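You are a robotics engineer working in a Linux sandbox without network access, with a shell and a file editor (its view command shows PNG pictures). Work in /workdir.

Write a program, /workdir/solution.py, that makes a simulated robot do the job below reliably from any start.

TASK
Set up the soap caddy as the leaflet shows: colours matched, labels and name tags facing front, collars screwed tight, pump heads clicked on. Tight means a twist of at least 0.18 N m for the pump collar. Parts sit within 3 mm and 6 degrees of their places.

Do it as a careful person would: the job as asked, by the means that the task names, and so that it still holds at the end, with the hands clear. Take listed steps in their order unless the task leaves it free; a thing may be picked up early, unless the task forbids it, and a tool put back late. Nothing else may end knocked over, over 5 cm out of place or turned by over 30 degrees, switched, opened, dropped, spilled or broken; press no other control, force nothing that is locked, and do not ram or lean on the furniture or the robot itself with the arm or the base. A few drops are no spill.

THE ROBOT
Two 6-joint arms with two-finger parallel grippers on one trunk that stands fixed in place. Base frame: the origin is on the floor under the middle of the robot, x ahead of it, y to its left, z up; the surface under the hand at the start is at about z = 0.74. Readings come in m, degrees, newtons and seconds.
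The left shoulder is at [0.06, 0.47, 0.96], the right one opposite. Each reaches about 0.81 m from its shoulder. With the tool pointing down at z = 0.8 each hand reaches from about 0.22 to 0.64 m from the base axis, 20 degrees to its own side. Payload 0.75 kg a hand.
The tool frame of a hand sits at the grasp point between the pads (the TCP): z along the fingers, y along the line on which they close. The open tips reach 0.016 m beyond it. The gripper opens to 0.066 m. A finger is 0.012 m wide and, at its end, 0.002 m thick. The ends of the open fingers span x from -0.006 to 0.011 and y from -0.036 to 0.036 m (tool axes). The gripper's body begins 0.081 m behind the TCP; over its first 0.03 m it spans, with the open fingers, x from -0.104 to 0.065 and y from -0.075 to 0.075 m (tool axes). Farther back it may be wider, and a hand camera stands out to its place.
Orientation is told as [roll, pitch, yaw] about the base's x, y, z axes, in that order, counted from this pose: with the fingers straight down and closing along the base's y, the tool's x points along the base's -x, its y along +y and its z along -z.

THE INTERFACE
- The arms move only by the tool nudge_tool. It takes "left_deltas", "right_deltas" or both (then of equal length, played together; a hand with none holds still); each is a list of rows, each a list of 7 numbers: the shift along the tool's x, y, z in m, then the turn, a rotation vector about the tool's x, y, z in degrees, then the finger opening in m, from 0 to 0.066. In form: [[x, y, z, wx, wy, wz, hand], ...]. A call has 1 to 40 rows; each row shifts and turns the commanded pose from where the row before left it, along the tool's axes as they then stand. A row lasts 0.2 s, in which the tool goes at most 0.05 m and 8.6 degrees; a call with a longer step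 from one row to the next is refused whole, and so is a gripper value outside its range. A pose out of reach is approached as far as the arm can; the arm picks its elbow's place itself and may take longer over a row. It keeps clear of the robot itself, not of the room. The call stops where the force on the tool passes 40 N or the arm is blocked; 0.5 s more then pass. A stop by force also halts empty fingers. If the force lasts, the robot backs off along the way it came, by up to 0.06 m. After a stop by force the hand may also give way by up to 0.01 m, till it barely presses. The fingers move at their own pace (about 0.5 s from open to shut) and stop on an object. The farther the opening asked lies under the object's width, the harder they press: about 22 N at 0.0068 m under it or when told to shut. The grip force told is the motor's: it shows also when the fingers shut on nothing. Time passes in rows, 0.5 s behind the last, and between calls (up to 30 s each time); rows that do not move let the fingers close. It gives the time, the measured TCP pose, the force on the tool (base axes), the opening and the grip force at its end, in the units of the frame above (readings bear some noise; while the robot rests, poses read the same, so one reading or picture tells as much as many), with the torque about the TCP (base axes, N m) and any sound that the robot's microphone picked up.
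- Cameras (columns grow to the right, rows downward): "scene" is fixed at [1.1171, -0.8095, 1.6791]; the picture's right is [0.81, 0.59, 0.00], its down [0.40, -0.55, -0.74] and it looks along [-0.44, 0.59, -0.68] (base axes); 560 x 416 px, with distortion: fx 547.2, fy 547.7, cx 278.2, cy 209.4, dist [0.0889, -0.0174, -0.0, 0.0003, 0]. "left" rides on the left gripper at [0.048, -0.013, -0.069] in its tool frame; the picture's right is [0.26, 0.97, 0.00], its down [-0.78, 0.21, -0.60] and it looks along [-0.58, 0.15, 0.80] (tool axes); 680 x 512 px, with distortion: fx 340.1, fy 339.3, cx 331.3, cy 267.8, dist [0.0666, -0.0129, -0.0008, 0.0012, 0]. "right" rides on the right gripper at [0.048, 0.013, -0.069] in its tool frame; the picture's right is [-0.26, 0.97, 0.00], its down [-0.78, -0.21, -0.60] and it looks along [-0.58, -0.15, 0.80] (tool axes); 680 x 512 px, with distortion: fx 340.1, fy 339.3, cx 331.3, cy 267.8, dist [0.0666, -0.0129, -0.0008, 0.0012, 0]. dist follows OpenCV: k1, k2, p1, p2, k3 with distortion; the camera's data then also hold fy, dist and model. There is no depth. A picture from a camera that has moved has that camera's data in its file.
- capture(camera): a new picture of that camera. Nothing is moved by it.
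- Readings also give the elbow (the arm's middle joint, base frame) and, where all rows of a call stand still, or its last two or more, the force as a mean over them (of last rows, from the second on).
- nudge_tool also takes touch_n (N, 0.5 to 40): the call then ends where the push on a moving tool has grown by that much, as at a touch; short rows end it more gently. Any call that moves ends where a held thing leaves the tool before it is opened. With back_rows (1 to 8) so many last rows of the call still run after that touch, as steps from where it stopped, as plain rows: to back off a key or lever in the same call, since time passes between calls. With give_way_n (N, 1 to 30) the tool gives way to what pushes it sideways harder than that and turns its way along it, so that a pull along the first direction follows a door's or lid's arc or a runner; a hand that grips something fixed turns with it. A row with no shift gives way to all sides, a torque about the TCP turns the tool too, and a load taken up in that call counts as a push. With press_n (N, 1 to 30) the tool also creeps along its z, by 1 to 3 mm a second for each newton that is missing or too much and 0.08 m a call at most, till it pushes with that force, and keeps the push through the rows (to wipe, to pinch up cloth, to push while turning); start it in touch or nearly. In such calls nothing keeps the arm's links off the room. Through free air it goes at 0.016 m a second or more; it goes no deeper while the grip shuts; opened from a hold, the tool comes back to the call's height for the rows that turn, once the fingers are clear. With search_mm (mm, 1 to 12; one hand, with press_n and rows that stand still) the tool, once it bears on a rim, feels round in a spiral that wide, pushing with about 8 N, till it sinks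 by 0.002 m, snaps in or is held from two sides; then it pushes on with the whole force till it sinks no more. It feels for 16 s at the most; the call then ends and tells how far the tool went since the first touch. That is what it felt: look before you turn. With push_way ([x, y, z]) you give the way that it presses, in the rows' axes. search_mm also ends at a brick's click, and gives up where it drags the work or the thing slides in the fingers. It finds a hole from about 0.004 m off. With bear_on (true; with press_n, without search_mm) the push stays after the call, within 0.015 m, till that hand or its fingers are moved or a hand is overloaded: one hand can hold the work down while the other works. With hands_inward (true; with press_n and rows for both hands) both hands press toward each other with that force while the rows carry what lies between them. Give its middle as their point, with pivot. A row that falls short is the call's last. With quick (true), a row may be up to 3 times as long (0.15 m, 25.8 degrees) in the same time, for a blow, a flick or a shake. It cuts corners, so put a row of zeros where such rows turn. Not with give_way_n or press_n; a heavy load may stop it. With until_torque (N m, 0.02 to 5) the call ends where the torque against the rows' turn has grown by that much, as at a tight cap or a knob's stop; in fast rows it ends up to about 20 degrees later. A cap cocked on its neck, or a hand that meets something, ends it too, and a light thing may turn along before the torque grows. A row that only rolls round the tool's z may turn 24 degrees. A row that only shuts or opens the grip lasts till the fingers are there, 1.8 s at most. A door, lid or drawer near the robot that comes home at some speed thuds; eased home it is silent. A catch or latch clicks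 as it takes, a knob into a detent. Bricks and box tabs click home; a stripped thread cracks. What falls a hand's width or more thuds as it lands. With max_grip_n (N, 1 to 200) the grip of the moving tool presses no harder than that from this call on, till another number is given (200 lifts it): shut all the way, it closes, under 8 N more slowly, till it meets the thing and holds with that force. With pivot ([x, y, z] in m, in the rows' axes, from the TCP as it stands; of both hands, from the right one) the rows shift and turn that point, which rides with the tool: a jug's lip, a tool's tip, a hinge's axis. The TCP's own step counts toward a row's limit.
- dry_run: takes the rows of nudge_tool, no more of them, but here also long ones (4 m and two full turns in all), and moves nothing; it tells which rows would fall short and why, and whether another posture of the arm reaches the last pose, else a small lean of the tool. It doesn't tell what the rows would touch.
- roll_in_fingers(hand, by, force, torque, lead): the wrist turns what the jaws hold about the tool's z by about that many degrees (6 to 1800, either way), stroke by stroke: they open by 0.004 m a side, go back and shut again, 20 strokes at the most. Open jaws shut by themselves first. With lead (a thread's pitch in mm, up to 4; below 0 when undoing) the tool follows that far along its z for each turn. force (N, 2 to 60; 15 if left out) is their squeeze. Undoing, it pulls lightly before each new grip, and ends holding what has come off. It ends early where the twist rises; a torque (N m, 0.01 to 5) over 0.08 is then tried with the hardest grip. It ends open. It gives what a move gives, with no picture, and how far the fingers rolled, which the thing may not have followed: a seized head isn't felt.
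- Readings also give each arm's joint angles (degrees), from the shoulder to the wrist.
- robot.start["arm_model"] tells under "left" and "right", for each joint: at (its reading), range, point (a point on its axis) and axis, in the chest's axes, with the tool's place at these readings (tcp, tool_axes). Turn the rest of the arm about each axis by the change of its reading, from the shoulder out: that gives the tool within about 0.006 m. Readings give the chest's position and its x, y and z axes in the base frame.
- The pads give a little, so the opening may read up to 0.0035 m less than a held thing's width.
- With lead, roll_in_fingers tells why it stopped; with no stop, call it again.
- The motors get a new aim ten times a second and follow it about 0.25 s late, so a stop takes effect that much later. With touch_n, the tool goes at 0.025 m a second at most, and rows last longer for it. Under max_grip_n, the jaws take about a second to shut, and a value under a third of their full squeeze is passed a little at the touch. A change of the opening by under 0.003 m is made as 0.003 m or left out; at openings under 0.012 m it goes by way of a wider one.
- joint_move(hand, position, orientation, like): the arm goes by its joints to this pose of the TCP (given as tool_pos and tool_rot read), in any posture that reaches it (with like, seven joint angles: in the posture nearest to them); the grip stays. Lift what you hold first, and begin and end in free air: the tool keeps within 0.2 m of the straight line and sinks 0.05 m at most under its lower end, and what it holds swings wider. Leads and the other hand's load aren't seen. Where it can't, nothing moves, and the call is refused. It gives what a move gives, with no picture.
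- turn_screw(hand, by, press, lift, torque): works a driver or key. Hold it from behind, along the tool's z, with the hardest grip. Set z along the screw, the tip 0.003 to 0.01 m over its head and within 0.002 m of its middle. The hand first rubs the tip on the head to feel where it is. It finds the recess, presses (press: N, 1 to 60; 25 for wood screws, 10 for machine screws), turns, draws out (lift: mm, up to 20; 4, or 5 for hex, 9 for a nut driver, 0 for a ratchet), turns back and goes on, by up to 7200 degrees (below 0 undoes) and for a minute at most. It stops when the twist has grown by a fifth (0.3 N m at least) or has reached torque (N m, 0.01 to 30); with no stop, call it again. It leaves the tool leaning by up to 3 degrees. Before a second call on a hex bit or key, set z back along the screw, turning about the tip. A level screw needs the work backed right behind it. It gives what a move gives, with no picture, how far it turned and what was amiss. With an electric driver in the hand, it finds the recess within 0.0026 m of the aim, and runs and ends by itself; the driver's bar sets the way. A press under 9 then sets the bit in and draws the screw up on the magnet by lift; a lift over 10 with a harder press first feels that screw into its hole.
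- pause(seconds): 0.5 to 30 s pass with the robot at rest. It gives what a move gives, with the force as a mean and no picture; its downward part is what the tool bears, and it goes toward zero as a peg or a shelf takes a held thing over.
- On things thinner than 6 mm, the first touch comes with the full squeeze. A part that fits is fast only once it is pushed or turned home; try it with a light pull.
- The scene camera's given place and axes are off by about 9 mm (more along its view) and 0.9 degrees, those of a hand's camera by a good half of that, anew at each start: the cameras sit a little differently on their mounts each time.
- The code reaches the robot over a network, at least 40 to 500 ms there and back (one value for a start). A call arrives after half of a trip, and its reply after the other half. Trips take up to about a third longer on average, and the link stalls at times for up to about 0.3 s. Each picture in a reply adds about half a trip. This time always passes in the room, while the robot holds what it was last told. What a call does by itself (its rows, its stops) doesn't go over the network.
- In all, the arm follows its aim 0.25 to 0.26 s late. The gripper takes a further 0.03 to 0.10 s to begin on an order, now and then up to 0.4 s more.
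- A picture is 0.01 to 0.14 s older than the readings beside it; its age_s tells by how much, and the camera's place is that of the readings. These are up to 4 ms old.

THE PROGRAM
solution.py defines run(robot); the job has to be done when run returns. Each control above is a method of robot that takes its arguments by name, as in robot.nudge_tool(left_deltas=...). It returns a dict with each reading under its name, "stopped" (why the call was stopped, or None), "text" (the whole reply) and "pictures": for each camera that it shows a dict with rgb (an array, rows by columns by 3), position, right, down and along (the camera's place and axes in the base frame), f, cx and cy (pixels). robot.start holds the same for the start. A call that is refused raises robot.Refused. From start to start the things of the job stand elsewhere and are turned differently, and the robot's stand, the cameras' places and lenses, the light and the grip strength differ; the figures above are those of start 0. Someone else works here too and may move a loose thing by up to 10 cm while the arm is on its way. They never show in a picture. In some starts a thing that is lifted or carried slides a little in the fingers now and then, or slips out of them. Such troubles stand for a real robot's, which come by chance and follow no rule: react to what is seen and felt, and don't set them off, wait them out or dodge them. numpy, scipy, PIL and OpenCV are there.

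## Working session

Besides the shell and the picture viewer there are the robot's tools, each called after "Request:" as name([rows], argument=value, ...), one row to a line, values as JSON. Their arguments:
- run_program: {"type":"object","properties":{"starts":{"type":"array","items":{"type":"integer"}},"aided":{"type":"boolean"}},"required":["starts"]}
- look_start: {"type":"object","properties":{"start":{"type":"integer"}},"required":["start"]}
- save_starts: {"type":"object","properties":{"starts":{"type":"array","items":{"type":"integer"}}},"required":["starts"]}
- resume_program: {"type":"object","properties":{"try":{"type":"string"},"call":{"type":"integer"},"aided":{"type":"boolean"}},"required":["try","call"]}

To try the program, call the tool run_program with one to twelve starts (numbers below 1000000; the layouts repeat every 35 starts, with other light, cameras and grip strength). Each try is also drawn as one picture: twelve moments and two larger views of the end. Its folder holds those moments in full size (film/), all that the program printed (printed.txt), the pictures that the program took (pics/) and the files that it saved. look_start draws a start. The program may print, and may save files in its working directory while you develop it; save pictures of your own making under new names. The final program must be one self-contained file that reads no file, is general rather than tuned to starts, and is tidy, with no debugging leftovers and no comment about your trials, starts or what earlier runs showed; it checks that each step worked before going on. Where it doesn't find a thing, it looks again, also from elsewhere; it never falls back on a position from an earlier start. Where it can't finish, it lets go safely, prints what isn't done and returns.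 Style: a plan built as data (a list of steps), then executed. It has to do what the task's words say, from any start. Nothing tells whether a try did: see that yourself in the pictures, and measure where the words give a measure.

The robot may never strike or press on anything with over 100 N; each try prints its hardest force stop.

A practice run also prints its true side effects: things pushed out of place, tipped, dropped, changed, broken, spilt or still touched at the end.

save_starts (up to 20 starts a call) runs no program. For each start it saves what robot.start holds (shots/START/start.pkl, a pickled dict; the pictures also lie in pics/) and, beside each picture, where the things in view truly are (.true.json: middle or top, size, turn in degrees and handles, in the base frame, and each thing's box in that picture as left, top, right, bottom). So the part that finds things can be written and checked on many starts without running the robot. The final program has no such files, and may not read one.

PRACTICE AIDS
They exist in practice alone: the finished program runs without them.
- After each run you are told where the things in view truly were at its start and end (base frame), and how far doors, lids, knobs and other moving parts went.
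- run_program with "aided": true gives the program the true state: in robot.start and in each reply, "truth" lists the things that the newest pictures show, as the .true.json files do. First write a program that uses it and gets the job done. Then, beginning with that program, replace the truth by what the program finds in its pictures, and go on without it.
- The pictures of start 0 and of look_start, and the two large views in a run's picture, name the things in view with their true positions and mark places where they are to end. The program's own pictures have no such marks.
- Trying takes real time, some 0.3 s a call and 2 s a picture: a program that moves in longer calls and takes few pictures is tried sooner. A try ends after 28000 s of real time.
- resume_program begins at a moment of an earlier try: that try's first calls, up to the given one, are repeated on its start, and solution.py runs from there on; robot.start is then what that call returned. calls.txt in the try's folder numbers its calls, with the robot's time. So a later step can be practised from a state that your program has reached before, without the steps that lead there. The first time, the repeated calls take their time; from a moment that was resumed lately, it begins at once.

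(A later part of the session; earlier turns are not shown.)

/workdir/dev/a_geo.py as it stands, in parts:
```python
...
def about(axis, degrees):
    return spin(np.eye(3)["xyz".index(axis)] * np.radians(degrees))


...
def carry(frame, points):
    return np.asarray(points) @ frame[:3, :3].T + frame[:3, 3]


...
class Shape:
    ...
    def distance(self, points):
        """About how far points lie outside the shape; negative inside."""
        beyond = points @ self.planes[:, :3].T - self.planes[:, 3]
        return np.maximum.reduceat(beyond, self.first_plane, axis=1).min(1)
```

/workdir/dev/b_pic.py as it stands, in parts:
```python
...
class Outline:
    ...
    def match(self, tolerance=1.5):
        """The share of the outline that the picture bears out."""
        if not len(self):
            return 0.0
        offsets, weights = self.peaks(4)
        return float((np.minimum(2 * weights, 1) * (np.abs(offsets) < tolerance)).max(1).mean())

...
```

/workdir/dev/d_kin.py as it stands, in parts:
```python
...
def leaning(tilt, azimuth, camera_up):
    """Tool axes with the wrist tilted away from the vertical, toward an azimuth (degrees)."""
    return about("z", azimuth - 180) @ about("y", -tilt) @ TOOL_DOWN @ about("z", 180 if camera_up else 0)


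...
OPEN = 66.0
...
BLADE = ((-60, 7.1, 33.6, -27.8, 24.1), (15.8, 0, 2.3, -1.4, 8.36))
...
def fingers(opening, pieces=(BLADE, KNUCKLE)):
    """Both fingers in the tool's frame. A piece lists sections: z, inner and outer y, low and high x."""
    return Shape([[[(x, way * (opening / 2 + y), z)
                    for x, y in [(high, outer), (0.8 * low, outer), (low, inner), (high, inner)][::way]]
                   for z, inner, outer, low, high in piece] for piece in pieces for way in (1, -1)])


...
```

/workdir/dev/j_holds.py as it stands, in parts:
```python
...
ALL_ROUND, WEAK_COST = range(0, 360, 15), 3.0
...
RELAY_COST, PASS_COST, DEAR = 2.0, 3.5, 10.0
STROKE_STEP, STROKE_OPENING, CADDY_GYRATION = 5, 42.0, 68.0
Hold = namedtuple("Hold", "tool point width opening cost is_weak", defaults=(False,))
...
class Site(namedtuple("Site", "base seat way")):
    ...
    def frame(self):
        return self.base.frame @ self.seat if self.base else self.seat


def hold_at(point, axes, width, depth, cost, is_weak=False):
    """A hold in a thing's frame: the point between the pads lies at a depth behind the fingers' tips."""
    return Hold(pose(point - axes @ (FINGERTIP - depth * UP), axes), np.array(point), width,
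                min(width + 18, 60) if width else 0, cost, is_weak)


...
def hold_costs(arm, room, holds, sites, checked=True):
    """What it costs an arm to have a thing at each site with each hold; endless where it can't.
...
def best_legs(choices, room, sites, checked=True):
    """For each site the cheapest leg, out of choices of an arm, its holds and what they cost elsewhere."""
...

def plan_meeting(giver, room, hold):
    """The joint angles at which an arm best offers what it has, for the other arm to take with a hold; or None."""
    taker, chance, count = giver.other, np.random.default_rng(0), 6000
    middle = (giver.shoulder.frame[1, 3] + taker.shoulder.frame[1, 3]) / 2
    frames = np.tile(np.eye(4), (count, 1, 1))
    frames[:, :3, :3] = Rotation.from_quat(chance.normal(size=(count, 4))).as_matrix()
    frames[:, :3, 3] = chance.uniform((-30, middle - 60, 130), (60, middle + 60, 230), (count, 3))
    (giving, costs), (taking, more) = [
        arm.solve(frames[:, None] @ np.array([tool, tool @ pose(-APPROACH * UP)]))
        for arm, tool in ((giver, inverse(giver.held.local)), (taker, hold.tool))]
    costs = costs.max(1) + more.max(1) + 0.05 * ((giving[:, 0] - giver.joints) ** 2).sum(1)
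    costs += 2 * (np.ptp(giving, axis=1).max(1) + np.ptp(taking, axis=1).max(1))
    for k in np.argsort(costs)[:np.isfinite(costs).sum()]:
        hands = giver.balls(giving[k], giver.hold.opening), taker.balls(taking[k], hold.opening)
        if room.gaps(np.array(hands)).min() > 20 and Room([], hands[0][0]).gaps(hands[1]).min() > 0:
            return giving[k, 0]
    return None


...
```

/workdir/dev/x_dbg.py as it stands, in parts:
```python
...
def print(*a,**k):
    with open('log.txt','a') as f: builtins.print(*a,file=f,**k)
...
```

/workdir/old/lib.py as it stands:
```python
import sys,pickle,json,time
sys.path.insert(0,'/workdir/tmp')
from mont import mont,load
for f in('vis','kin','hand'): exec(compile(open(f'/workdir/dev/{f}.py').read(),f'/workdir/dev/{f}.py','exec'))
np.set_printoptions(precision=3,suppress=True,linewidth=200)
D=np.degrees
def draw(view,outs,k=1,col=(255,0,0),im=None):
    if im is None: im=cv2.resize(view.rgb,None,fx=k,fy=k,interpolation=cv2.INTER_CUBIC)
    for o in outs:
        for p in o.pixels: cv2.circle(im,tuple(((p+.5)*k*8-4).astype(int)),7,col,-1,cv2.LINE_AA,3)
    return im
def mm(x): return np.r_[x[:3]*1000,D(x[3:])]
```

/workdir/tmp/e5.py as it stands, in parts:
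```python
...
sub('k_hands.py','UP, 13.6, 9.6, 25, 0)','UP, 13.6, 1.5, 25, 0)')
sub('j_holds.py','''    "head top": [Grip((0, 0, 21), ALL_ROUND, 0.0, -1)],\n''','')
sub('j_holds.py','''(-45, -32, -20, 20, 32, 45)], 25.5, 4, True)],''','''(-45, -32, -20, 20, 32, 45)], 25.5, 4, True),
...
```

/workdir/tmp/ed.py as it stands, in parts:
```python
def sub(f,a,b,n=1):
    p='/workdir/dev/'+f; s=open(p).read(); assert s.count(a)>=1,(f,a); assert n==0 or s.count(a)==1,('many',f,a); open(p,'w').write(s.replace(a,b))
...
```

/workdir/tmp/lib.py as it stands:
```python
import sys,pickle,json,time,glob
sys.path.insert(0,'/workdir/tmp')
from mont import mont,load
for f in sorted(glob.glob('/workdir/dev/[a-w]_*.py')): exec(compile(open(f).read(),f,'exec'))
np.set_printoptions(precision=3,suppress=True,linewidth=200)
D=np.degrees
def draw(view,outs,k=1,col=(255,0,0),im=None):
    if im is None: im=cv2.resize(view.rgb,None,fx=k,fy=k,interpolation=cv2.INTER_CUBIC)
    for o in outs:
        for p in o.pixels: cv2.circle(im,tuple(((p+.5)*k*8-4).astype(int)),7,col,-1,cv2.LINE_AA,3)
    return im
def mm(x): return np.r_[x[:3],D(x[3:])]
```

```bash
cd /workdir; sed -n 1,232p dev/c_belief.py; grep -n "def \|^[A-Z_, ]* = " dev/a_geo.py dev/b_pic.py dev/d_kin.py | cut -c1-170
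```

```text
# ---------------------------------------------------------------------- what is known, and how well

SCREEN_MARGINS = {"caddy": -2.0, "tray": None, "holder": None}


class Belief:
    """The bodies whose poses are estimated, and the joint covariance of their errors."""

    def __init__(self):
        self.bodies, self.doubt = [], np.zeros((0, 0))

    def add(self, body, doubt):
        body.span = slice(len(self.doubt), len(self.doubt) + len(doubt))
        self.bodies.append(body)
        self.doubt = block_diag(self.doubt, doubt)

    def drop_from(self, body):
        """Forget a body and all that were added after it."""
        self.bodies, self.doubt = self.bodies[:self.bodies.index(body)], self.doubt[:body.span.start, :body.span.start]

    def keep(self):
        return self.doubt.copy(), [dict(vars(body)) for body in self.bodies]

    def restore(self, kept):
        self.doubt = kept[0].copy()
        for body, state in zip(self.bodies, kept[1]):
            vars(body).update(state)

    def correct(self, step):
        for body in self.bodies:
            if step[body.span].any():
                body.correct(step[body.span])

    def rewrite(self, span, rows, noise):
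        """Make a part of the errors a linear mix of all of them, plus fresh noise."""
        cross = rows @ self.doubt
        self.doubt[span], self.doubt[:, span] = cross, cross.T
        self.doubt[span, span] = cross @ rows.T + noise

    def measure(self, rows, misses, noise):
        """Take in measurements that are linear in the errors."""
        cross = self.doubt @ rows.T
        gain = np.linalg.solve(rows @ cross + noise, cross.T).T
        self.correct(gain @ misses)
        self.doubt -= gain @ cross.T
        self.doubt = (self.doubt + self.doubt.T) / 2


class Body:
    """Something with an estimated pose in the frame of its parent, or of the world if it has none."""

    def __init__(self, belief, parent, local, doubt, shape=None, tone=None):
        self.belief, self.parent, self.local, self.shape, self.tone = belief, parent, local, shape, tone
        belief.add(self, doubt)

    @property
    def frame(self):
        return self.parent.frame @ self.local if self.parent else self.local

    def correct(self, step):
        self.local = shifted(self.local, step)

    def own_rows(self):
        return np.eye(6)

    def rows(self, point):
        """How the belief's errors shift a point of this body, and turn the body, in the world's axes."""
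        rows = self.parent.rows(point) if self.parent else np.zeros((6, len(self.belief.doubt)))
        axes = np.kron(np.eye(2), self.parent.frame[:3, :3]) if self.parent else np.eye(6)
        rows[:, self.span] += lever(self.frame[:3, 3], point) @ axes @ self.own_rows()
        return rows

    def rows_against(self, other, point=None):
        """The same for the motion against another body or the world, in that body's axes."""
        point = self.frame[:3, 3] if point is None else point
        if other is None:
            return self.rows(point)
        return np.kron(np.eye(2), other.frame[:3, :3].T) @ (self.rows(point) - other.rows(point))

    def doubt_against(self, other):
        """How far, as a standard deviation, the body's outskirts may be off."""
        rows = self.rows_against(other, carry(self.frame, self.shape.middle))
        rows[3:] *= 0.6 * self.shape.radius
        return np.sqrt(np.abs(np.linalg.eigvalsh(rows @ self.belief.doubt @ rows.T)[-1]))

    def attach(self, parent):
        """Let the body ride on another from now on, where it is."""
        self.belief.rewrite(self.span, self.rows_against(parent), 0.0)
        self.parent, self.local = parent, inverse(parent.frame) @ self.frame if parent else self.frame

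    def put(self, parent, local, doubt):
        """Forget what was known of the body and start again."""
        self.parent, self.local = parent, local
        self.belief.rewrite(self.span, np.zeros((6, len(self.belief.doubt))), doubt)

    def loosen(self, doubt, centre=None):
        """The body may have moved about a point of its own: the doubt is in its parent's axes."""
        arm = np.eye(6) if centre is None else lever(carry(self.local, centre), self.local[:3, 3])
        self.belief.doubt[self.span, self.span] += arm @ doubt @ arm.T

    def rides_on(self, other):
        return self.parent is not None and (self.parent is other or self.parent.rides_on(other))


class Shot:
    """A view and the body of its camera; and the hands (with margins) and things that may hide others in it."""

    def __init__(self, view, camera, hands=(), things=()):
        self.view, self.camera, self.hands, self.things = view, camera, hands, things

    def frozen(self):
        """The same shot with its camera and the hands left where they are now, to use when the arms have moved."""
        belief = self.camera.belief
        camera = Body(belief, self.camera, np.eye(4), spread(0, 0))
        camera.attach(None)
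        hands = [(Body(belief, camera, inverse(camera.frame) @ hand.frame, np.zeros((0, 0)), hand.shape), margin)
                 for hand, margin in self.hands]
        return Shot(self.view, camera, hands, self.things)

    def screens(self, body):
        """The shapes that may hide a body, with their frames as the camera has them, and their margins."""
        back = inverse(self.camera.frame)
        others = [*self.hands, *[(thing, SCREEN_MARGINS.get(thing.kind, 0.4)) for thing in self.things if not thing.lost]]
        return [(other.shape, back @ other.frame, margin) for other, margin in others
                if other is not body and margin is not None]

    def may_show(self, body):
        middle = carry(inverse(self.camera.frame) @ body.frame, body.shape.middle)
        half_view = self.view.size / 2 / self.view.focal
        return (np.abs(middle[:2]) - 1.1 * half_view * middle[2] < 1.5 * body.shape.radius).all()

    def outline(self, body, spacing=4.0):
        return Outline(self.view, body.shape, body.tone, inverse(self.camera.frame) @ body.frame, self.screens(body), spacing)

    def whole_outline(self, body, frame, spacing=4.0):
        """The outline of a body at a pose, also where it is hidden or beyond the picture's border."""
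        return Outline(self.view, body.shape, body.tone, inverse(self.camera.frame) @ frame, (), spacing, -1e4)

    def share_shown(self, body):
        return len(self.outline(body)) / max(len(self.whole_outline(body, body.frame)), 1)

    def outlines(self, bodies, spacing):
        """The outlines that show, and how the belief's errors move their bodies before the camera."""
        found = [(self.outline(body, spacing=spacing), body) for body in bodies]
        return [(outline, body.rows_against(self.camera)) for outline, body in found if len(outline) >= 4]


def pixel_modes(belief, outlines):
    """The ways in which the belief lets outlines move, largest first: their sizes in pixels, and for one
    standard deviation of each the shifts of the pixels and the step of the belief."""
    rows = np.vstack([moves for _, moves in outlines])
    cross = belief.doubt @ rows.T
    values, vectors = np.linalg.eigh(rows @ cross)
    values, vectors = values[values > 1e-10], vectors[:, values > 1e-10]
    root = vectors * np.sqrt(values)
    shifts = [outline.flow @ root[6 * k:6 * k + 6] for k, (outline, _) in enumerate(outlines)]
    flat = np.vstack(shifts).reshape(-1, len(values))
    powers, modes = np.linalg.eigh(2 * flat.T @ flat / len(flat))
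    modes = modes[:, ::-1]
    return (np.sqrt(np.abs(powers[::-1])), [shift @ modes for shift in shifts],
            cross @ (vectors / np.sqrt(values)) @ modes)


def search(belief, shot, bodies):
    """Steps of the belief that lay the bodies' outlines on the picture, from a coarse grid: the best one,
    and if the grid is wide the next best peaks too. There are none if the doubt is too small to need them."""
    outlines = shot.outlines(bodies, 9.0 if len(bodies) > 1 else 5.0)
    sizes, shifts, steps = pixel_modes(belief, outlines) if outlines else (np.zeros(0), None, None)
    sizes = np.array([each for each, least in zip(sizes, (1.5, 1.5, 1.5, 4)) if each > least])
    if not len(sizes):
        return []
    pitch = max(3.0, (np.prod(6 * sizes) / (8000 if len(sizes) < 4 else 50000)) ** (1 / len(sizes)))
    axes = [np.arange(-int(3 * s / pitch), int(3 * s / pitch) + 1) * pitch / s for s in sizes]
    grid = np.stack(np.meshgrid(*axes), -1).reshape(-1, len(sizes))
    grid = grid[(grid ** 2).sum(1) < 11]
    score = np.concatenate([sum(outline.scores(outline.pixels + np.einsum("nim,gm->gni", shift[..., :len(sizes)], part),
                                               2.0 if pitch < 5 else 3.0) for (outline, _), shift in zip(outlines, shifts))
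                            for part in np.array_split(grid, len(grid) // 8000 + 1)])
    score, peaks = score * (1 - 0.015 * (grid ** 2).sum(1)), []
    while len(peaks) < min(len(grid) / 600, 8) and score.max() > -1:
        peaks.append(grid[score.argmax()])
        score[np.linalg.norm((grid - peaks[-1]) * sizes, axis=1) < 12] = -1
    return [steps[:, :len(sizes)] @ peak for peak in peaks]


def adjust(belief, shot, bodies, widths, start=None):
    """Correct the belief till the bodies' outlines lie on the picture's edges.

    widths: how far off an edge may be, in pixels, round by round; start: a first step to begin from.
    """
    moved = np.zeros(len(belief.doubt)) if start is None else start
    belief.correct(moved)
    for width in widths:
        outlines = shot.outlines(bodies, 4.0 if width < 3 else 7.0)
        if not outlines:
            return
        peaks = [outline.peaks(int(2.5 * width + 2)) for outline, _ in outlines]
        rows = np.vstack([moves for _, moves in outlines])
        cross = belief.doubt @ rows.T
        prior, so_far = rows @ cross, rows @ moved
        step = np.zeros(len(rows))
        for _ in range(5):
            normals, pulls = [], []
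            for (outline, _), (offsets, weights), own in zip(outlines, peaks, step.reshape(-1, 6)):
                miss = offsets - (outline.pull @ own)[:, None]
                share = weights * np.exp(-0.5 * (miss / width) ** 2)
                share /= (share.sum(1, keepdims=True) + 0.15) * 3 * width ** 2
                normals.append(outline.pull.T @ (outline.pull * share.sum(1)[:, None]))
                pulls.append(outline.pull.T @ (share * offsets).sum(1))
            normal = block_diag(*normals)
            force = np.linalg.solve(np.eye(len(rows)) + normal @ prior, np.concatenate(pulls) + normal @ so_far)
            step = prior @ force - so_far
        belief.correct(cross @ force - moved)
        moved = cross @ force
    belief.doubt -= cross @ np.linalg.solve(2 * np.eye(len(rows)) + normal @ prior, normal @ cross.T)
    belief.doubt = (belief.doubt + belief.doubt.T) / 2


def settle(belief, shot, bodies):
    """Correct the belief by a picture of some bodies, from the start that ends best. Returns their matches."""
    kept, fits = belief.keep(), []
    for start in search(belief, shot, bodies) or [None]:
        belief.restore(kept)
        adjust(belief, shot, bodies, (2.5, 1.6, 1.2, 1) if start is None else (5, 3, 2, 1.4, 1), start)
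        outlines = [shot.outline(body) for body in bodies]
        matches = [outline.match() for outline in outlines]
        fits.append((np.average(matches, weights=[len(each) + 1 for each in outlines]), matches, belief.keep()))
    _, matches, best = max(fits, key=lambda fit: fit[0])
    belief.restore(best)
    return dict(zip(bodies, matches))
dev/a_geo.py:19:UP = np.array([0.0, 0.0, 1.0])
dev/a_geo.py:22:def spin(vector):
dev/a_geo.py:26:def spin_of(matrix):
dev/a_geo.py:30:def about(axis, degrees):
dev/a_geo.py:34:def pose(place=(0, 0, 0), axes=np.eye(3)):
dev/a_geo.py:40:def upright(x, y, z, yaw=0.0):
dev/a_geo.py:44:def inverse(frame):
dev/a_geo.py:48:def carry(frame, points):
dev/a_geo.py:52:def raised(frame, height):
dev/a_geo.py:56:def yaw_of(frame):
dev/a_geo.py:60:def tilt_of(frame):
dev/a_geo.py:64:def size(vector):
dev/a_geo.py:68:def unit(vectors):
dev/a_geo.py:73:def shifted(frame, step):
dev/a_geo.py:78:def step_between(start, end):
dev/a_geo.py:82:def lever(origin, point):
dev/a_geo.py:89:def spread(shift, turn):
dev/a_geo.py:96:def rounded(half_x, half_y, radius, z, x=0.0, y=0.0):
dev/a_geo.py:106:def circle(radius, z):
dev/a_geo.py:110:def turned(*profile):
dev/a_geo.py:114:def prism(corners, low, high):
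dev/a_geo.py:118:def box(x0, x1, y0, y1, z0, z1):
dev/a_geo.py:122:def facing(ring):
dev/a_geo.py:132:    def __init__(self, solids, marks=(), creases=False):
dev/a_geo.py:161:    def hides(self, points, eye, grow):
dev/a_geo.py:177:    def distance(self, points):
dev/b_pic.py:5:BRIGHT = np.array([1.0, 0.0, 0.0])
dev/b_pic.py:11:    def __init__(self, picture):
dev/b_pic.py:24:    def project(self, points):
dev/b_pic.py:34:    def rays(self, pixels):
dev/b_pic.py:40:    def shows(self, pixels, border=3):
dev/b_pic.py:43:    def slope(self, blur):
dev/b_pic.py:51:def sample(image, pixels):
dev/b_pic.py:57:def unscreened(points, screens):
dev/b_pic.py:73:    def __init__(self, view, shape, tone, frame, screens=(), spacing=4.0, border=3):
dev/b_pic.py:113:    def __len__(self):
dev/b_pic.py:116:    def strength(self, slope):
dev/b_pic.py:121:    def peaks(self, reach):
dev/b_pic.py:133:    def match(self, tolerance=1.5):
dev/b_pic.py:140:    def scores(self, pixels, blur):
dev/d_kin.py:5:SIGN = {"right": 1, "left": -1}
dev/d_kin.py:6:UPPER_ARM, FOREARM, HAND = 305.94, 300.0, 199.7
dev/d_kin.py:7:ELBOW_BEND = np.radians(78.69)
dev/d_kin.py:8:JOINT_AXIS = (2, 1, 1, 0, 1, 0)
dev/d_kin.py:9:LIMITS = np.radians([[-110, -104, 2, -175, 0, -175], [110, 70, 150, 175, 126, 175]])
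dev/d_kin.py:10:LONGEST_SPAN = 600.0
dev/d_kin.py:11:TOOL_DOWN = np.diag([-1.0, 1.0, -1.0])
dev/d_kin.py:12:TOOL_IN_LINK = pose((HAND, 0, 0), about("y", 90))
dev/d_kin.py:15:def chain(joints):
dev/d_kin.py:28:def jacobian(frames):
dev/d_kin.py:34:def joints_for(tools):
dev/d_kin.py:51:def strain(joints, span):
dev/d_kin.py:58:def leaning(tilt, azimuth, camera_up):
dev/d_kin.py:63:def shoulder_of(side):
dev/d_kin.py:67:def read_tool(side, reply):
dev/d_kin.py:72:def read_joints(side, reply):
dev/d_kin.py:87:    SLACK = np.radians([0.03, 0.04, 0.06, 0.2, 0.25, 0.1])
dev/d_kin.py:89:    def __init__(self, belief, shoulder, joints):
dev/d_kin.py:96:    def terms(joints):
dev/d_kin.py:99:    def true_joints(self, joints):
dev/d_kin.py:102:    def update(self):
dev/d_kin.py:106:    def correct(self, step):
dev/d_kin.py:110:    def own_rows(self):
dev/d_kin.py:113:    def moved_to(self, joints):
dev/d_kin.py:125:OPEN = 66.0
dev/d_kin.py:126:FINGERTIP = np.array([3.5, 0.0, 15.8])
dev/d_kin.py:127:BLADE = ((-60, 7.1, 33.6, -27.8, 24.1), (15.8, 0, 2.3, -1.4, 8.36))
dev/d_kin.py:128:KNUCKLE = ((-66, 7.9, 31, 0, 26), (-46, 5.8, 27, 0, 26), (-38, 5, 25, 0, 22.5), (-32, 4.4, 22, 0, 17))
dev/d_kin.py:129:PALM = Shape([box(-26, 20, -76, 76, -100, -66), box(-120, -20, -25, 25, -140, -92), box(20, 70, -25, 25, -110, -66),
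dev/d_kin.py:133:def fingers(opening, pieces=(BLADE, KNUCKLE)):
dev/d_kin.py:140:def hand_balls(opening):
dev/d_kin.py:155:def fit_mount(view, stated, opening):
```

```bash
cd /workdir; sed -n 48,62p dev/d_kin.py; sed -n 122,168p dev/d_kin.py; sed -n 128,180p dev/a_geo.py; sed -n 70,144p dev/b_pic.py; cat tmp/ld.py tmp/m.py tmp/z.py; sed -n 611,622p runs/069_start236/log.txt | cut -c1-150
```

```text
                    -1), span


def strain(joints, span):
    """A cost that grows toward the joints' limits and the stretched arm, and is endless too near them."""
    room = np.degrees(np.minimum(joints - LIMITS[0], LIMITS[1] - joints)) / [8, 2.5, 5, 7, 10, 7]
    cost = (np.maximum(3 - room, 0) ** 2).sum(-1) / 4 + np.maximum(span - 565, 0) ** 2 / 1200
    return np.where((room.min(-1) > 1) & (span < LONGEST_SPAN), cost, np.inf)


def leaning(tilt, azimuth, camera_up):
    """Tool axes with the wrist tilted away from the vertical, toward an azimuth (degrees)."""
    return about("z", azimuth - 180) @ about("y", -tilt) @ TOOL_DOWN @ about("z", 180 if camera_up else 0)



# ---------------------------------------------------------------------- the gripper and its camera

OPEN = 66.0
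FINGERTIP = np.array([3.5, 0.0, 15.8])
BLADE = ((-60, 7.1, 33.6, -27.8, 24.1), (15.8, 0, 2.3, -1.4, 8.36))
KNUCKLE = ((-66, 7.9, 31, 0, 26), (-46, 5.8, 27, 0, 26), (-38, 5, 25, 0, 22.5), (-32, 4.4, 22, 0, 17))
PALM = Shape([box(-26, 20, -76, 76, -100, -66), box(-120, -20, -25, 25, -140, -92), box(20, 70, -25, 25, -110, -66),
              box(-32, 32, -32, 32, -240, -100)])


def fingers(opening, pieces=(BLADE, KNUCKLE)):
    """Both fingers in the tool's frame. A piece lists sections: z, inner and outer y, low and high x."""
    return Shape([[[(x, way * (opening / 2 + y), z)
                    for x, y in [(high, outer), (0.8 * low, outer), (low, inner), (high, inner)][::way]]
                   for z, inner, outer, low, high in piece] for piece in pieces for way in (1, -1)])


def hand_balls(opening):
    """Balls that cover a hand and the room that it needs: x, y, z in the tool's frame, and the radius."""
    balls = [(x, y, -85, 16) for x in (-11, 4) for y in range(-60, 61, 20)]
    balls += [(55, 10, -79, 15), (55, -10, -79, 15), (35, 0, -100, 20), (-45, 0, -120, 22), (-70, 0, -125, 22),
              (-98, 0, -115, 28), (-5, 0, -112, 32), (0, 0, -145, 30), (0, 0, -175, 30)]
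    for z in (14.5, 9, 3, -5, -15, -28, -43, -58):
        inner, outer, low, high = [np.interp(z, *np.array(BLADE)[:, [0, k]].T) for k in (1, 2, 3, 4)]
        radius = (outer - inner) / 2
        balls += [(x, way * (opening + inner + outer) / 2, z, radius) for way in (1, -1)
                  for x in np.linspace(low + 0.6 * radius, high - 0.6 * radius, 3)]
    balls = np.array(balls)
    balls[:, 3] += 1.0 + 0.04 * (FINGERTIP[2] - balls[:, 2])
    return balls


def fit_mount(view, stated, opening):
    """Where a hand's camera truly sits in the tool's frame, from the open fingers that it sees."""
    belief = Belief()
    blades = Body(belief, None, np.eye(4), spread(0, 0), fingers(opening, [BLADE]), -BRIGHT)
    knuckles = Body(belief, None, np.eye(4), spread(0, 0), fingers(opening, [KNUCKLE]))
    camera = Body(belief, None, stated, spread(6, 0.35))
    shot = Shot(view, camera, [(knuckles, 3.0)])
    outline = shot.outline(blades, spacing=9.0)
    shifts = np.stack(np.meshgrid(*[np.linspace(-most, most, 31) for most in (17, 17, 30)]), -1).reshape(-1, 3)
    score = outline.scores(view.project(outline.seen - shifts[:, None]), 3.0) * (1 - shifts ** 2 @ (4e-4, 4e-4, 1e-4))
    start = np.zeros(len(belief.doubt))
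    start[camera.span][:3] = stated[:3, :3] @ shifts[score.argmax()]
    adjust(belief, shot, [blades], (8, 6, 4, 3, 2, 1.5, 1), start)
    return camera.frame, shot.outline(blades).match()

    A mark is a ring and a sign: 1 if its inside is the brighter side, -1 if it is the darker, else 0.
    """

    def __init__(self, solids, marks=(), creases=False):
        edges, planes, self.first_plane = [], [], []
        self.solids = [np.array(rings, float) for rings in solids]
        for rings in self.solids:
            after = np.roll(rings, -1, axis=1)
            sides = unit(np.cross(after[:-1] - rings[1:], after[1:] - rings[:-1]))
            low, high = facing(rings[0]), facing(rings[-1])
            faces = np.concatenate([np.broadcast_to(-low, (1,) + rings[0].shape), sides,
                                    np.broadcast_to(high, (1,) + rings[0].shape)])
            edges.append(np.stack([rings, after, faces[:-1], faces[1:]], -2).reshape(-1, 4, 3))
            edges.append(np.stack([rings[:-1], rings[1:], sides, np.roll(sides, 1, 1)], -2).reshape(-1, 4, 3))
            normals = np.unique(np.vstack([-low, sides.reshape(-1, 3), high]).round(6), axis=0)
            self.first_plane.append(sum(map(len, planes)))
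            planes.append(np.c_[normals, (normals @ rings.reshape(-1, 3).T).max(1)])
        signs = [np.zeros(sum(map(len, edges)))]
        for ring, sign in marks:
            face = np.broadcast_to(facing(ring), ring.shape)
            edges.append(np.stack([ring, np.roll(ring, -1, axis=0), face, face], -2))
            signs.append(np.full(len(ring), sign))
        self.start, self.end, self.face_a, self.face_b = np.concatenate(edges).transpose(1, 0, 2)
        self.sign = np.concatenate(signs)
        self.is_mark = np.arange(len(self.sign)) >= len(signs[0])
        self.is_line = self.is_mark | (creases & ((self.face_a * self.face_b).sum(1) < 0.5))
        self.is_round = np.concatenate([
            np.full(len(part), len(part) >= 32 and np.ptp(np.hypot(*part[:32, 0, :2].T)) < 1e-6) for part in edges])
        self.planes = np.vstack(planes)
        self.middle = (self.start.min(0) + self.start.max(0)) / 2
        self.radius = np.linalg.norm(self.start - self.middle, axis=1).max()

    def hides(self, points, eye, grow):
        """Which points lie in or behind the grown shape, seen from the eye (all in its own frame)."""
        way = points - eye
        nearest = np.clip(way @ (self.middle - eye) / (way * way).sum(1), 0, 1)
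        close = np.linalg.norm(eye + nearest[:, None] * way - self.middle, axis=1) < self.radius + 3
        hidden = np.zeros(len(points), bool)
        if close.any():
            gap = self.planes[:, 3] + grow - self.planes[:, :3] @ eye
            rate = way[close] @ self.planes[:, :3].T
            rate[np.abs(rate) < 1e-9] = 1e-9
            when = gap / rate
            enter = np.maximum.reduceat(np.where(rate < 0, when, 0), self.first_plane, axis=1)
            leave = np.minimum.reduceat(np.where(rate > 0, when, 1), self.first_plane, axis=1)
            hidden[close] = (enter < leave).any(1)
        return hidden

    def distance(self, points):
        """About how far points lie outside the shape; negative inside."""
        beyond = points @ self.planes[:, :3].T - self.planes[:, 3]
        return np.maximum.reduceat(beyond, self.first_plane, axis=1).min(1)
class Outline:
    """Points on the edges of a shape that a view shows, with each edge's normal in the picture."""

    def __init__(self, view, shape, tone, frame, screens=(), spacing=4.0, border=3):
        """tone: in what the shape stands out, or None; frame: the shape in the camera's frame;
        screens: what may hide it."""
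        eye = inverse(frame)[:3, 3]
        sight = eye - shape.start
        front_a, front_b = (shape.face_a * sight).sum(1) > 0, (shape.face_b * sight).sum(1) > 0
        edge = np.flatnonzero((front_a != front_b) | (front_a & shape.is_line))
        ends = [view.project(carry(frame, corners[edge])) for corners in (shape.start, shape.end)]
        marks = np.floor(np.cumsum(np.r_[0.5, np.linalg.norm(ends[1] - ends[0], axis=1) / spacing])).astype(int)
        count = np.diff(marks)
        pick = np.repeat(np.arange(len(edge)), count)
        along = (np.arange(len(pick)) - marks[pick] + 0.5) / np.maximum(count[pick], 1)
        edge = edge[pick]
        run = (shape.end - shape.start)[edge]
        points = shape.start[edge] + along[:, None] * run
        seen = carry(frame, points)
        keep = (seen[:, 2] > 15) & view.shows(view.project(seen), border)
        keep[keep] = ~shape.hides(points[keep], eye, -0.2)
        is_rim = (front_a != front_b)[edge]
        outward = unit(np.cross(run, points - eye))
        bulge = np.where(shape.is_mark[edge, None], np.cross(run, shape.face_a[edge]),
                         (shape.face_a + shape.face_b)[edge])
        outward *= np.where((outward * bulge).sum(1) < 0, -1, 1)[:, None]
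        rim = keep & is_rim
        keep[rim] = ~shape.hides(eye + 3 * (points + 0.5 * outward - eye)[rim], eye, 0.0)
        keep[keep] = unscreened(seen[keep], screens)
        self.view, self.seen, self.origin = view, seen[keep], frame[:3, 3]
        self.pixels = view.project(self.seen)
        flow = np.stack([view.project(self.seen + 0.01 * axis) - self.pixels for axis in np.eye(3)], -1) / 0.01
        normals = unit(np.einsum("nij,nj->ni", flow, run[keep] @ frame[:3, :3].T))[:, ::-1] * [1, -1]
        gain = np.einsum("ni,nij,nj->n", normals, flow, outward[keep] @ frame[:3, :3].T)
        self.normals = normals * np.where(gain < 0, -1, 1)[:, None]
        turning = np.cross((self.seen - self.origin)[:, None], flow)
        turning -= shape.is_round[edge[keep], None, None] * (turning @ np.outer(frame[:3, 2], frame[:3, 2]))
        self.flow = np.concatenate([flow, turning], -1)
        self.pull = np.einsum("ni,nij->nj", self.normals, self.flow)
        self.tone = shape.sign[edge[keep], None] * BRIGHT
        if tone is not None:
            self.tone[is_rim[keep]] = tone

    def __len__(self):
        return len(self.seen)

    def strength(self, slope):
        """How well slopes of the tones (..., point, tone), taken outward, suit each edge."""
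        signed = np.maximum(-(slope * self.tone).sum(-1), 0)
        return np.where(self.tone.any(1), signed, np.sqrt((slope * slope).sum(-1)))

    def peaks(self, reach):
        """The edges found across each point: their offsets in pixels and their weights (else zero)."""
        lines = self.pixels + np.arange(-reach - 1, reach + 2)[:, None, None] * self.normals
        tangent = self.normals[:, ::-1] * [1, -1]
        tones = np.mean([sample(self.view.tones, lines + k * tangent) for k in (-2, -1, 0, 1, 2)], axis=0)
        strength = self.strength((tones[2:] - tones[:-2]) / 2).T
        left, mid, right = strength[:, :-2], strength[:, 1:-1], strength[:, 2:]
        found = (mid > left) & (mid >= right) & (mid > 0.012)
        shift = 0.5 * (left - right) / np.where(found, left - 2 * mid + right, -1)
        return (np.arange(1 - reach, reach) + np.where(found, shift, 0),
                np.where(found, mid * mid / (mid * mid + 0.04 ** 2), 0))

    def match(self, tolerance=1.5):
        """The share of the outline that the picture bears out."""
        if not len(self):
            return 0.0
        offsets, weights = self.peaks(4)
        return float((np.minimum(2 * weights, 1) * (np.abs(offsets) < tolerance)).max(1).mean())

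    def scores(self, pixels, blur):
        """How many of the outline's points lie on edges, for each of several sets of pixels."""
        across, down = (sample(image, pixels) for image in self.view.slope(blur))
        strength = self.strength(across * self.normals[:, :1] + down * self.normals[:, 1:])
        return (strength / (strength + 0.06) * self.view.shows(pixels)).sum(-1)
from stub import *
import io
def load_state(path):
    class U(pickle.Unpickler):
        def persistent_load(self,p): return globals()[p[1]] if p[0]=='class' else SHAPES[p[1]]
        def find_class(self,m,n): return globals()[n] if n in globals() and isinstance(globals()[n],type) and not m.startswith('numpy') else super().find_class(m,n)
    cell=U(io.BytesIO(pickle.load(open(path,'rb')))).load()
    for a in cell.arms.values(): a.other=cell.arms['left' if a.side=='right' else 'right']
    return cell
import sys,cv2,numpy as np
r=sys.argv[1]; ims=[cv2.imread(f'/workdir/runs/{r}/o{int(k):03d}.jpg') for k in sys.argv[2:]]
n=2 if len(ims)<=4 else 3
while len(ims)%n: ims.append(0*ims[0])
im=np.vstack([np.hstack(ims[i:i+n]) for i in range(0,len(ims),n)]); s=min(1,1500/im.shape[1]); cv2.imwrite('/workdir/tmp/a.png',cv2.resize(im,None,fx=s,fy=s,interpolation=cv2.INTER_AREA))
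import sys,cv2,numpy as np
# z.py RUN k,x,y,half ...
r=sys.argv[1]; out=[]
for a in sys.argv[2:]:
    k,x,y,h=map(int,a.split(',')); im=cv2.imread(f'/workdir/runs/{r}/o{k:03d}.jpg'); im=cv2.copyMakeBorder(im,h,h,h,h,0)
    im=cv2.resize(im[y:y+2*h,x:x+2*h],(500,500),interpolation=cv2.INTER_CUBIC); out.append((255*(im/255.)**.7).astype('uint8'))
while len(out)>3 and len(out)%3: out.append(0*out[0])
cv2.imwrite('/workdir/tmp/a.png',np.vstack([np.hstack(out[i:i+3]) for i in range(0,len(out),3)]))
STEP 33 see that the purple lock clip is still on call 999 t 1795.0 cpu 282
   look 301 locate tool [-0.1   0.1  -0.    0.07  0.05  0.04] l caddy:0.77 1.0s
   confirm purple clip [ 2.41 -0.3  -0.12  0.    0.07 -1.36] truth-belief [-1.94  0.03 -0.42] TRUE c(0,1,-6d) c(0,-1,-4d) c(0,-1,-2d) h(1,1,-1d) h(-0,
SAVED s34 call 1002
STEP 34 see that the orange lock clip is still on call 1002 t 1799.3 cpu 283
   look 302 locate tool [ 0.51 -0.33 -0.06 -0.05  0.01 -0.14] r caddy:0.65 collar:0.44 1.2s
   confirm orange clip [-0.02  0.07 -0.08  0.04  0.03 -2.39] truth-belief [ 0.57  0.51 -0.22] TRUE c(0,1,-6d) c(0,-1,-4d) c(0,-1,-2d) h(1,1,-1d) h(-0,
SAVED s35 call 1005
STEP 35 see that the teal lock clip is still on call 1005 t 1806.0 cpu 284
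   look 303 locate tool [ 0.44 -0.19 -0.13 -0.07 -0.02 -0.13] r caddy:0.69 0.7s
   confirm teal clip [-0.97  0.05 -0.03  0.01 -0.02 -2.85] truth-belief [ 0.47  1.25 -0.07] TRUE c(0,1,-6d) c(0,-1,-4d) c(0,-1,-2d) h(1,1,-1d) h(-0,0,
SAVED s36 call 1008
```

```bash
cd /workdir/tmp; python3 m.py 069_start236 301 302 303 300
```

```text
(no output)
```

View /workdir/tmp/a.png

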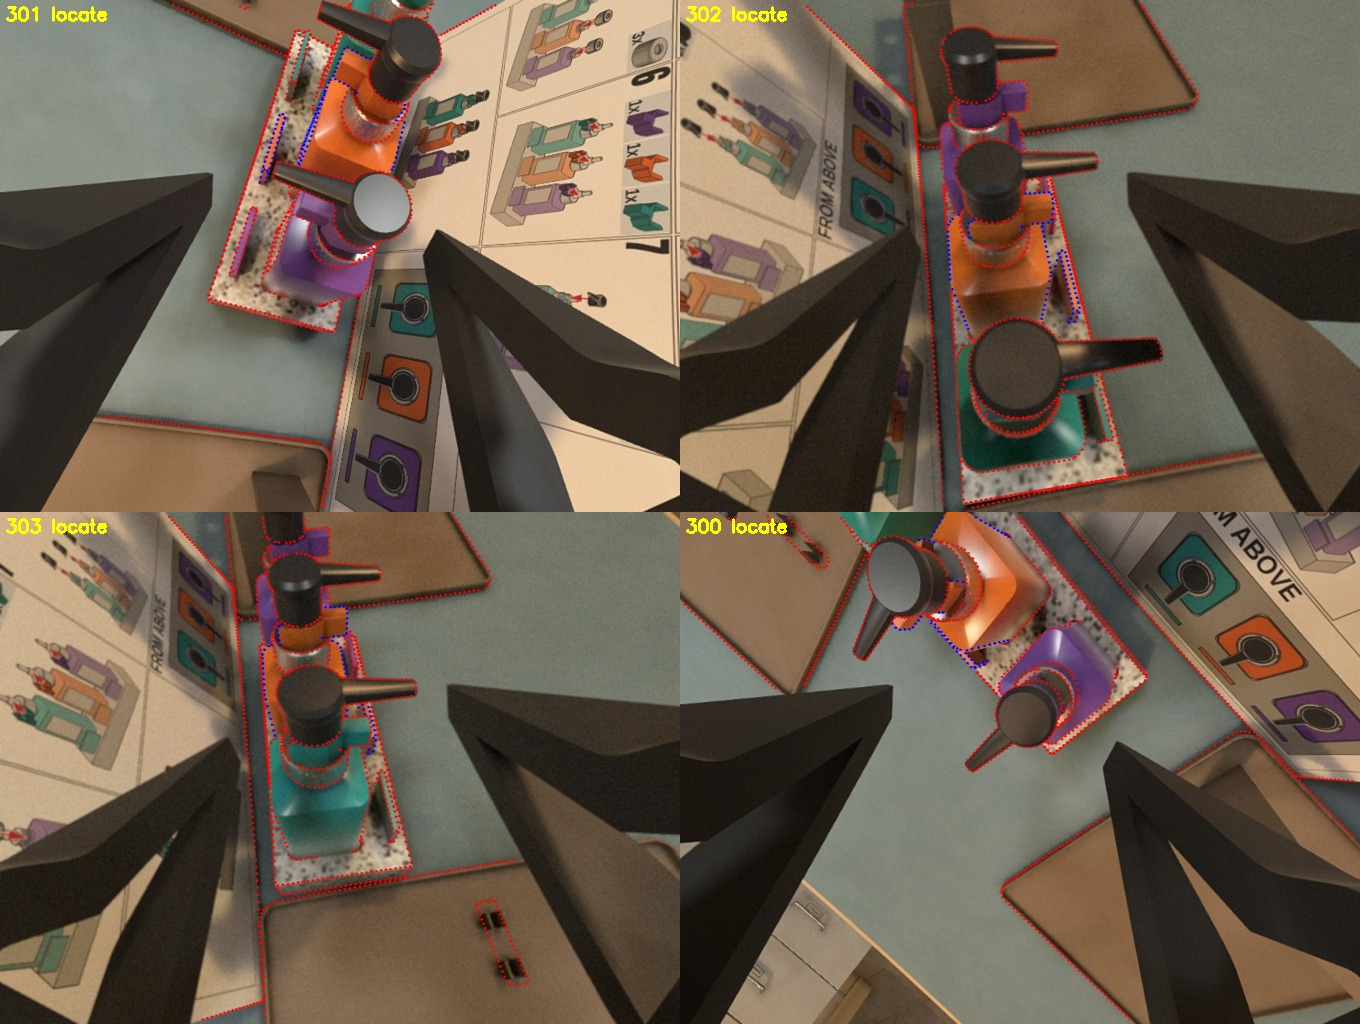

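```bash
cd /workdir; cat > tmp/cf.py <<'EOF'
import re,glob,sys,numpy as np
np.set_printoptions(precision=2,suppress=True,linewidth=200)
num=lambda s:[float(x) for x in re.findall(r'-?\d+\.?\d*(?:e-?\d+)?',s)]
R=[]
for f in sorted(glob.glob(f'runs/{sys.argv[1]}_start*/log.txt')):
    L=open(f,errors='ignore').read().split('\n'); H={}; col=None
    for l in L:
        m=re.match(r"STEP \d+ see that the (\w+) bottle's head",l)
        if m: col=m[1]
        m=re.match(r'\s+check head \[([^\]]*)\]',l)
        if m: H[col]=num(m[1])
        m=re.match(r'\s+confirm (\w+) clip \[([^\]]*)\]',l)
        if m:
            c=[num(x) for x in re.findall(r'c\(([^)]*)\)',l)]; h=[num(x) for x in re.findall(r'h\(([^)]*)\)',l)]
            if len(c)<3: continue
            i=['teal','orange','purple'].index(m[1]); e=num(m[2]); hy=H[m[1]][1]
            R.append([*c[i],e[0],e[1],e[5],hy,e[5]-np.degrees((hy-e[1])/20),H[m[1]][5],h[i][2] if len(h)==3 else np.nan]); print(f[9:17],m[1][:2],np.array(R[-1]))
R=np.array(R); print(np.std(R[:,5]-R[:,2]),np.std(R[:,7]-R[:,2]),np.polyfit(R[:,2],R[:,5],1),np.polyfit(R[:,2],R[:,7],1),np.nanstd(R[:,8]-R[:,9]))
EOF
python3 tmp/cf.py 069; ls runs/069_start236 | grep -v '^o' | head -60 | tr '\n' ' '; ls runs/069_start236/pics | tail -8; cat tmp/stub.py tmp/lk.py
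```

```text
start221 pu [ 1.   -0.   -1.    2.58 -0.45 -2.5   0.03 -3.88 -0.6   0.  ]
start221 or [ 1.    0.   -2.    0.42  0.33 -2.69 -0.24 -1.06  1.75  2.  ]
start221 te [ 1.    0.   -1.    1.22 -0.71 -0.06 -0.   -2.09  0.89  1.  ]
start224 pu [ 0.    1.    0.   -0.33  0.75 -0.65  0.4   0.35  0.84   nan]
start224 or [ 1.   -0.    0.    1.03  0.73  0.89  0.35  1.98  1.23  1.  ]
start224 te [ 1.    1.    2.    0.34  0.7   1.92 -0.09  4.18 -0.53 -1.  ]
start226 pu [ 0.   -1.   -2.    2.85  0.32 -4.04  0.13 -3.5   0.83   nan]
start226 or [ 0.    1.    1.    0.16  0.4   2.21  0.35  2.35 -0.23 -1.  ]
start226 te [ 2.    0.    3.    0.36  1.51  2.23 -0.18  7.07  0.22  0.  ]
start228 pu [ 0.   -0.    3.   -0.25  0.45  0.49  0.46  0.46  2.81  4.  ]
start228 or [1.   1.   5.   0.58 0.76 4.31 0.24 5.8  0.74 0.  ]
start228 te [ 0.    0.    0.   -0.08 -0.5   0.54  0.28 -1.69 -1.14 -1.  ]
start230 pu [ 0.    1.   -1.    0.87  0.52 -1.8  -0.21  0.29  0.12  0.  ]
start230 or [ 0.   -0.    4.    0.27  0.86  2.38 -0.31  5.73  0.35  0.  ]
start230 te [ 0.    1.    5.    0.63  1.04  5.58  0.26  7.81 -0.53 -2.  ]
start233 pu [ 0.    0.    1.   -0.55  1.21 -0.73 -0.    2.74 -1.2    nan]
start233 or [ 0.   -1.   -2.    0.02  0.17 -0.57  0.74 -2.2  -1.6  -3.  ]
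start233 te [1.   1.   0.   0.67 0.38 1.08 0.09 1.91 0.95 1.  ]
start235 pu [ 1.   -1.   -2.    0.91  0.04 -3.42  0.18 -3.82 -0.61   nan]
start235 or [ 0.   -0.    0.   -0.3  -0.36 -1.63  0.36 -3.69 -0.56   nan]
start235 te [ 0.   -0.    1.    0.54  0.08  1.64  0.18  1.35 -0.02  0.  ]
start236 pu [ 0.   -1.   -2.    2.41 -0.3  -1.36 -0.06 -2.05 -0.18   nan]
start236 or [ 0.   -1.   -4.   -0.02  0.07 -2.39  0.95 -4.91  1.72  0.  ]
start236 te [ 0.    1.   -6.   -0.97  0.05 -2.85  0.69 -4.68  0.56 -1.  ]
start237 pu [-1.   -1.   -4.    0.02 -0.52 -2.93  0.37 -5.48  0.16   nan]
start237 or [ 0.   -1.    0.    0.14 -0.35  0.73  0.38 -1.36  0.05   nan]
start237 te [ 0.   -0.    0.    1.03  0.14  0.45 -0.03  0.94 -0.41  0.  ]
start239 pu [ 0.   -0.   -1.   -0.06  0.56 -1.33 -0.22  0.9   0.61  0.  ]
start239 or [ 0.   -1.   -1.    0.24 -0.33 -0.75 -0.34 -0.72 -0.29 -1.  ]
start239 te [-1.    1.    2.   -0.49  0.78  1.46  0.13  3.32  2.25  2.  ]
start242 pu [ 1.   -0.   -1.    2.2   0.11 -1.34  0.44 -2.29 -0.07  0.  ]
start242 or [ 0.    1.    2.   -0.36  0.72  0.35  0.33  1.47  0.08  1.  ]
start242 te [-1.    0.    5.   -0.01  0.11  4.78 -0.49  6.5  -0.64 -1.  ]
1.2391853569761002 1.7532204498148223 [ 0.79 -0.1 ] [1.25 0.2 ] 0.7207846835220627
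calls.txt film film.png log.txt looks.pkl pics printed.txt s1.pkl s10.pkl s11.pkl s12.pkl s13.pkl s14.pkl s15.pkl s16.pkl s17.pkl s18.pkl s19.pkl s2.pkl s20.pkl s21.pkl s22.pkl s23.pkl s24.pkl s25.pkl s26.pkl s27.pkl s28.pkl s29.pkl s3.pkl s30.pkl s31.pkl s32.pkl s33.pkl s34.pkl s35.pkl s36.pkl s37.pkl s4.pkl s5.pkl s6.pkl s7.pkl s8.pkl s9.pkl solution.py 993_left.json
993_left.png
996_right.json
996_right.png
997_left.json
997_left.png
999_left.json
999_left.png
from lib import *
def desc(leg,t):
    if leg.arm is None: return 'NONE'
    z=-(t.frame@leg.hold.tool)[:3,2]; return f"{leg.arm.side[0]}{D(np.arccos(min(z[2],1))):.0f}{'u' if leg.hold.tool[2,0]>0 else 'd'}:{leg.cost:.1f}"
class Stub:
    def __init__(s,n): s.start=pickle.load(open(f'/workdir/shots/{n}/start.pkl','rb'))
def stub(n):
    tr=json.load(open(f'/workdir/shots/{n}/pics/000_scene.true.json'))['things']
    b=np.mean([t['centre'] for t in tr if t['name']=='square pump bottle'],0)*1000; p=np.mean([t['centre'] for t in tr if t['name']=='dip tube pump'],0)*1000
    d=p-b; yaw=np.arctan2(d[1],d[0])-np.arctan2(580,-22); o=b+spin([0,0,yaw])@[40,290,0]; o[2]=740; K=pose(o,spin([0,0,yaw]))
    cell=Job(Stub(n),K); cell.K=K
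    def put(t,T): t.put(None,T,spread(0,0)); t.lost=False
    put(cell.all('caddy')[0],upright(30,0,0))
    for i,(k,yw,hy) in enumerate(zip((-1,0,1),(4,8,-6),(15,-10,0))):
        for kind,x,cols,a in(('bottle',-40,('purple','teal','orange'),yw),('tag',55,('orange','purple','teal'),0),('clip',130.3,('teal','orange','purple'),0)):
            put(cell.all(kind,cols[i])[0],upright(x,-290+k*85,4,a))
        put(cell.all('holder')[i],upright(55,-290+k*85,4)); put(cell.all('collar')[i],upright(35,290+k*85,4)); put(cell.all('head')[i],upright(115,290+k*85,4,hy))
    for kind,name,mid in(('collar','pump collar',0),('head','press-on pump head',13.3)):
        for t,u in zip(cell.all(kind),[u for u in tr if u['name']==name]):
            c=carry(inverse(K),1000*np.array(u['centre'])); a=u['yaw']-90-D(yaw); near=min(cell.all(kind),key=lambda t:size(t.frame[:2,3]-c[:2])); put(near,upright(c[0],c[1],4,a)@pose((-mid,0,0)))
    cell.belief.doubt*=1e-4
    return cell
def mm(x): return np.r_[x[:3],np.degrees(x[3:])]
from ld import *
import glob,os,json
from PIL import Image
def looks(run):
    out={}
    with open(f'/workdir/runs/{run}/looks.pkl','rb') as f:
        while True:
            try: L=pickle.load(f); out[L['n']]=L
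            except EOFError: return out
@functools.cache
def thumbs(run,side):
    fs=glob.glob(f"/workdir/runs/{run}/pics/*_{side}.png"); return fs,np.array([cv2.resize(cv2.imread(f),(85,64),interpolation=cv2.INTER_AREA) for f in fs]).astype(np.int16)
def pic_of(run,L):
    o=cv2.resize(cv2.imread(f"/workdir/runs/{run}/o{L['n']:03d}.jpg"),(85,64),interpolation=cv2.INTER_AREA).astype(np.int16); fs,T=thumbs(run,L['side'])
    f=fs[np.abs(T-o).mean((1,2,3)).argmin()]
    d=json.load(open(f[:-4]+'.json')); d['rgb']=np.array(Image.open(f))[...,:3]; return d
def scene(run,L):
    B=Belief(); cam=Body(B,None,np.eye(4),spread(0,0)); T=[]
    for k,c,F,m,h in L['things']:
        t=Thing(B,k,F,spread(0,0),c); T.append(t)
    tool=Body(B,None,L['tool'],spread(0,0),fingers(L['width']))
    return B,Shot(View(pic_of(run,L)),cam,[(tool,1.0)],T),T
if __name__=='__main__':
    run='051_start54'; LK=looks(run)
    for n in (292,297,298,301):
        B,sh,T=scene(run,LK[n]); g=lambda k:[t for t in T if t.kind==k and t.colour=='teal'][0]
        c,b=g('clip'),g('bottle'); seat=upright(0,0,123.8); k0=B.keep(); res=[]; rng=np.random.default_rng(0)
        for i in range(60):
            B.restore(k0); c.put(b,shifted(seat,np.r_[rng.normal(size=3)*[2,1,2],np.radians(rng.normal(size=3)*[5,10,10])]),spread(1,3))
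            adjust(B,sh,[c],(4,3,2,1.4,1)); res.append((sh.outline(c).match(),mm(step_between(seat,c.local)).round(1)))
        for r in sorted(res,key=lambda r:-r[0])[:3]: print(n,round(r[0],2),r[1])
```

```bash
cd /workdir; cp -r dev dev_bak8; cd tmp; cat ed.py; cat > e1.py <<'EOF'
from ed import *
sub('j_holds.py','''def plan_meeting(''','''def plan_prod(arms, room, site, point, way):
    """The arm and the hold with which a closing fingertip comes along a way to a point of a thing at a site."""
    holds = []
    for lean, azimuth, roll, camera_up in itertools.product(range(0, 61, 12), ALL_ROUND, range(-36, 37, 9), (False, True)):
        axes = leaning(lean, azimuth, camera_up) @ about("x", roll)
        along = way @ axes[:, 1]
        if abs(along) > 0.8 and way @ axes[:, 2] > 0:
            holds.append(hold_at(point + np.sign(along) * PROD_OPENING / 2 * axes[:, 1], axes, 0, 0, 3 * (1 - abs(along))))
    wide, narrow = [[hold._replace(opening=opening) for hold in holds] for opening in (OPEN, PROD_OPENING - 5)]
    return best_legs([(arm, wide, hold_costs(arm, room, narrow, [site])[0]) for arm in arms], room, [site])[0]


def touching_opening(shape, tool, margin=0.0):
    """The opening at which closing fingers come within a margin of a shape; the tool's pose is in its frame."""
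    pads = np.array([np.linspace(*np.linspace(*blade[:, 2:], 38)[19:].swapaxes(0, 1), 9).reshape(-1, 3)
                     for blade in fingers(0, [BLADE]).solids])
    for opening in np.arange(OPEN, PROD_OPENING - 12, -0.25):
        if shape.distance(carry(tool, np.vstack(pads + [[(0, opening / 2, 0)], [(0, -opening / 2, 0)]]))).min() < margin:
            break
    return opening


def plan_meeting(''')
sub('j_holds.py','''STROKE_STEP, STROKE_OPENING, CADDY_GYRATION = 5, 42.0, 68.0''','''STROKE_STEP, STROKE_OPENING, PROD_OPENING, CADDY_GYRATION = 5, 42.0, 46.0, 68.0''')
EOF
python3 e1.py; cat lib.py | head -20; python3 - <<'EOF'
from lib import *
for b in fingers(0,[BLADE]).solids: print(b)
EOF
```

```text
def sub(f,a,b,n=1):
    p='/workdir/dev/'+f; s=open(p).read(); assert s.count(a)>=1,(f,a); assert n==0 or s.count(a)==1,('many',f,a); open(p,'w').write(s.replace(a,b))
def cut(f,a,b,new):
    """replace from marker a up to (not including) marker b"""
    p='/workdir/dev/'+f; s=open(p).read(); assert s.count(a)==1,(f,a,s.count(a)); i=s.index(a); j=len(s) if b is None else s.index(b,i+1); open(p,'w').write(s[:i]+new+s[j:])
import sys,pickle,json,time,glob
sys.path.insert(0,'/workdir/tmp')
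from mont import mont,load
for f in sorted(glob.glob('/workdir/dev/[a-w]_*.py')): exec(compile(open(f).read(),f,'exec'))
np.set_printoptions(precision=3,suppress=True,linewidth=200)
D=np.degrees
def draw(view,outs,k=1,col=(255,0,0),im=None):
    if im is None: im=cv2.resize(view.rgb,None,fx=k,fy=k,interpolation=cv2.INTER_CUBIC)
    for o in outs:
        for p in o.pixels: cv2.circle(im,tuple(((p+.5)*k*8-4).astype(int)),7,col,-1,cv2.LINE_AA,3)
    return im
def mm(x): return np.r_[x[:3],D(x[3:])]
[[[ 24.1   33.6  -60.  ]
  [-22.24  33.6  -60.  ]
  [-27.8    7.1  -60.  ]
  [ 24.1    7.1  -60.  ]]

 [[  8.36   2.3   15.8 ]
  [ -1.12   2.3   15.8 ]
  [ -1.4    0.    15.8 ]
  [  8.36   0.    15.8 ]]]
[[[ 24.1   -7.1  -60.  ]
  [-27.8   -7.1  -60.  ]
  [-22.24 -33.6  -60.  ]
  [ 24.1  -33.6  -60.  ]]

 [[  8.36  -0.    15.8 ]
  [ -1.4   -0.    15.8 ]
  [ -1.12  -2.3   15.8 ]
  [  8.36  -2.3   15.8 ]]]
```

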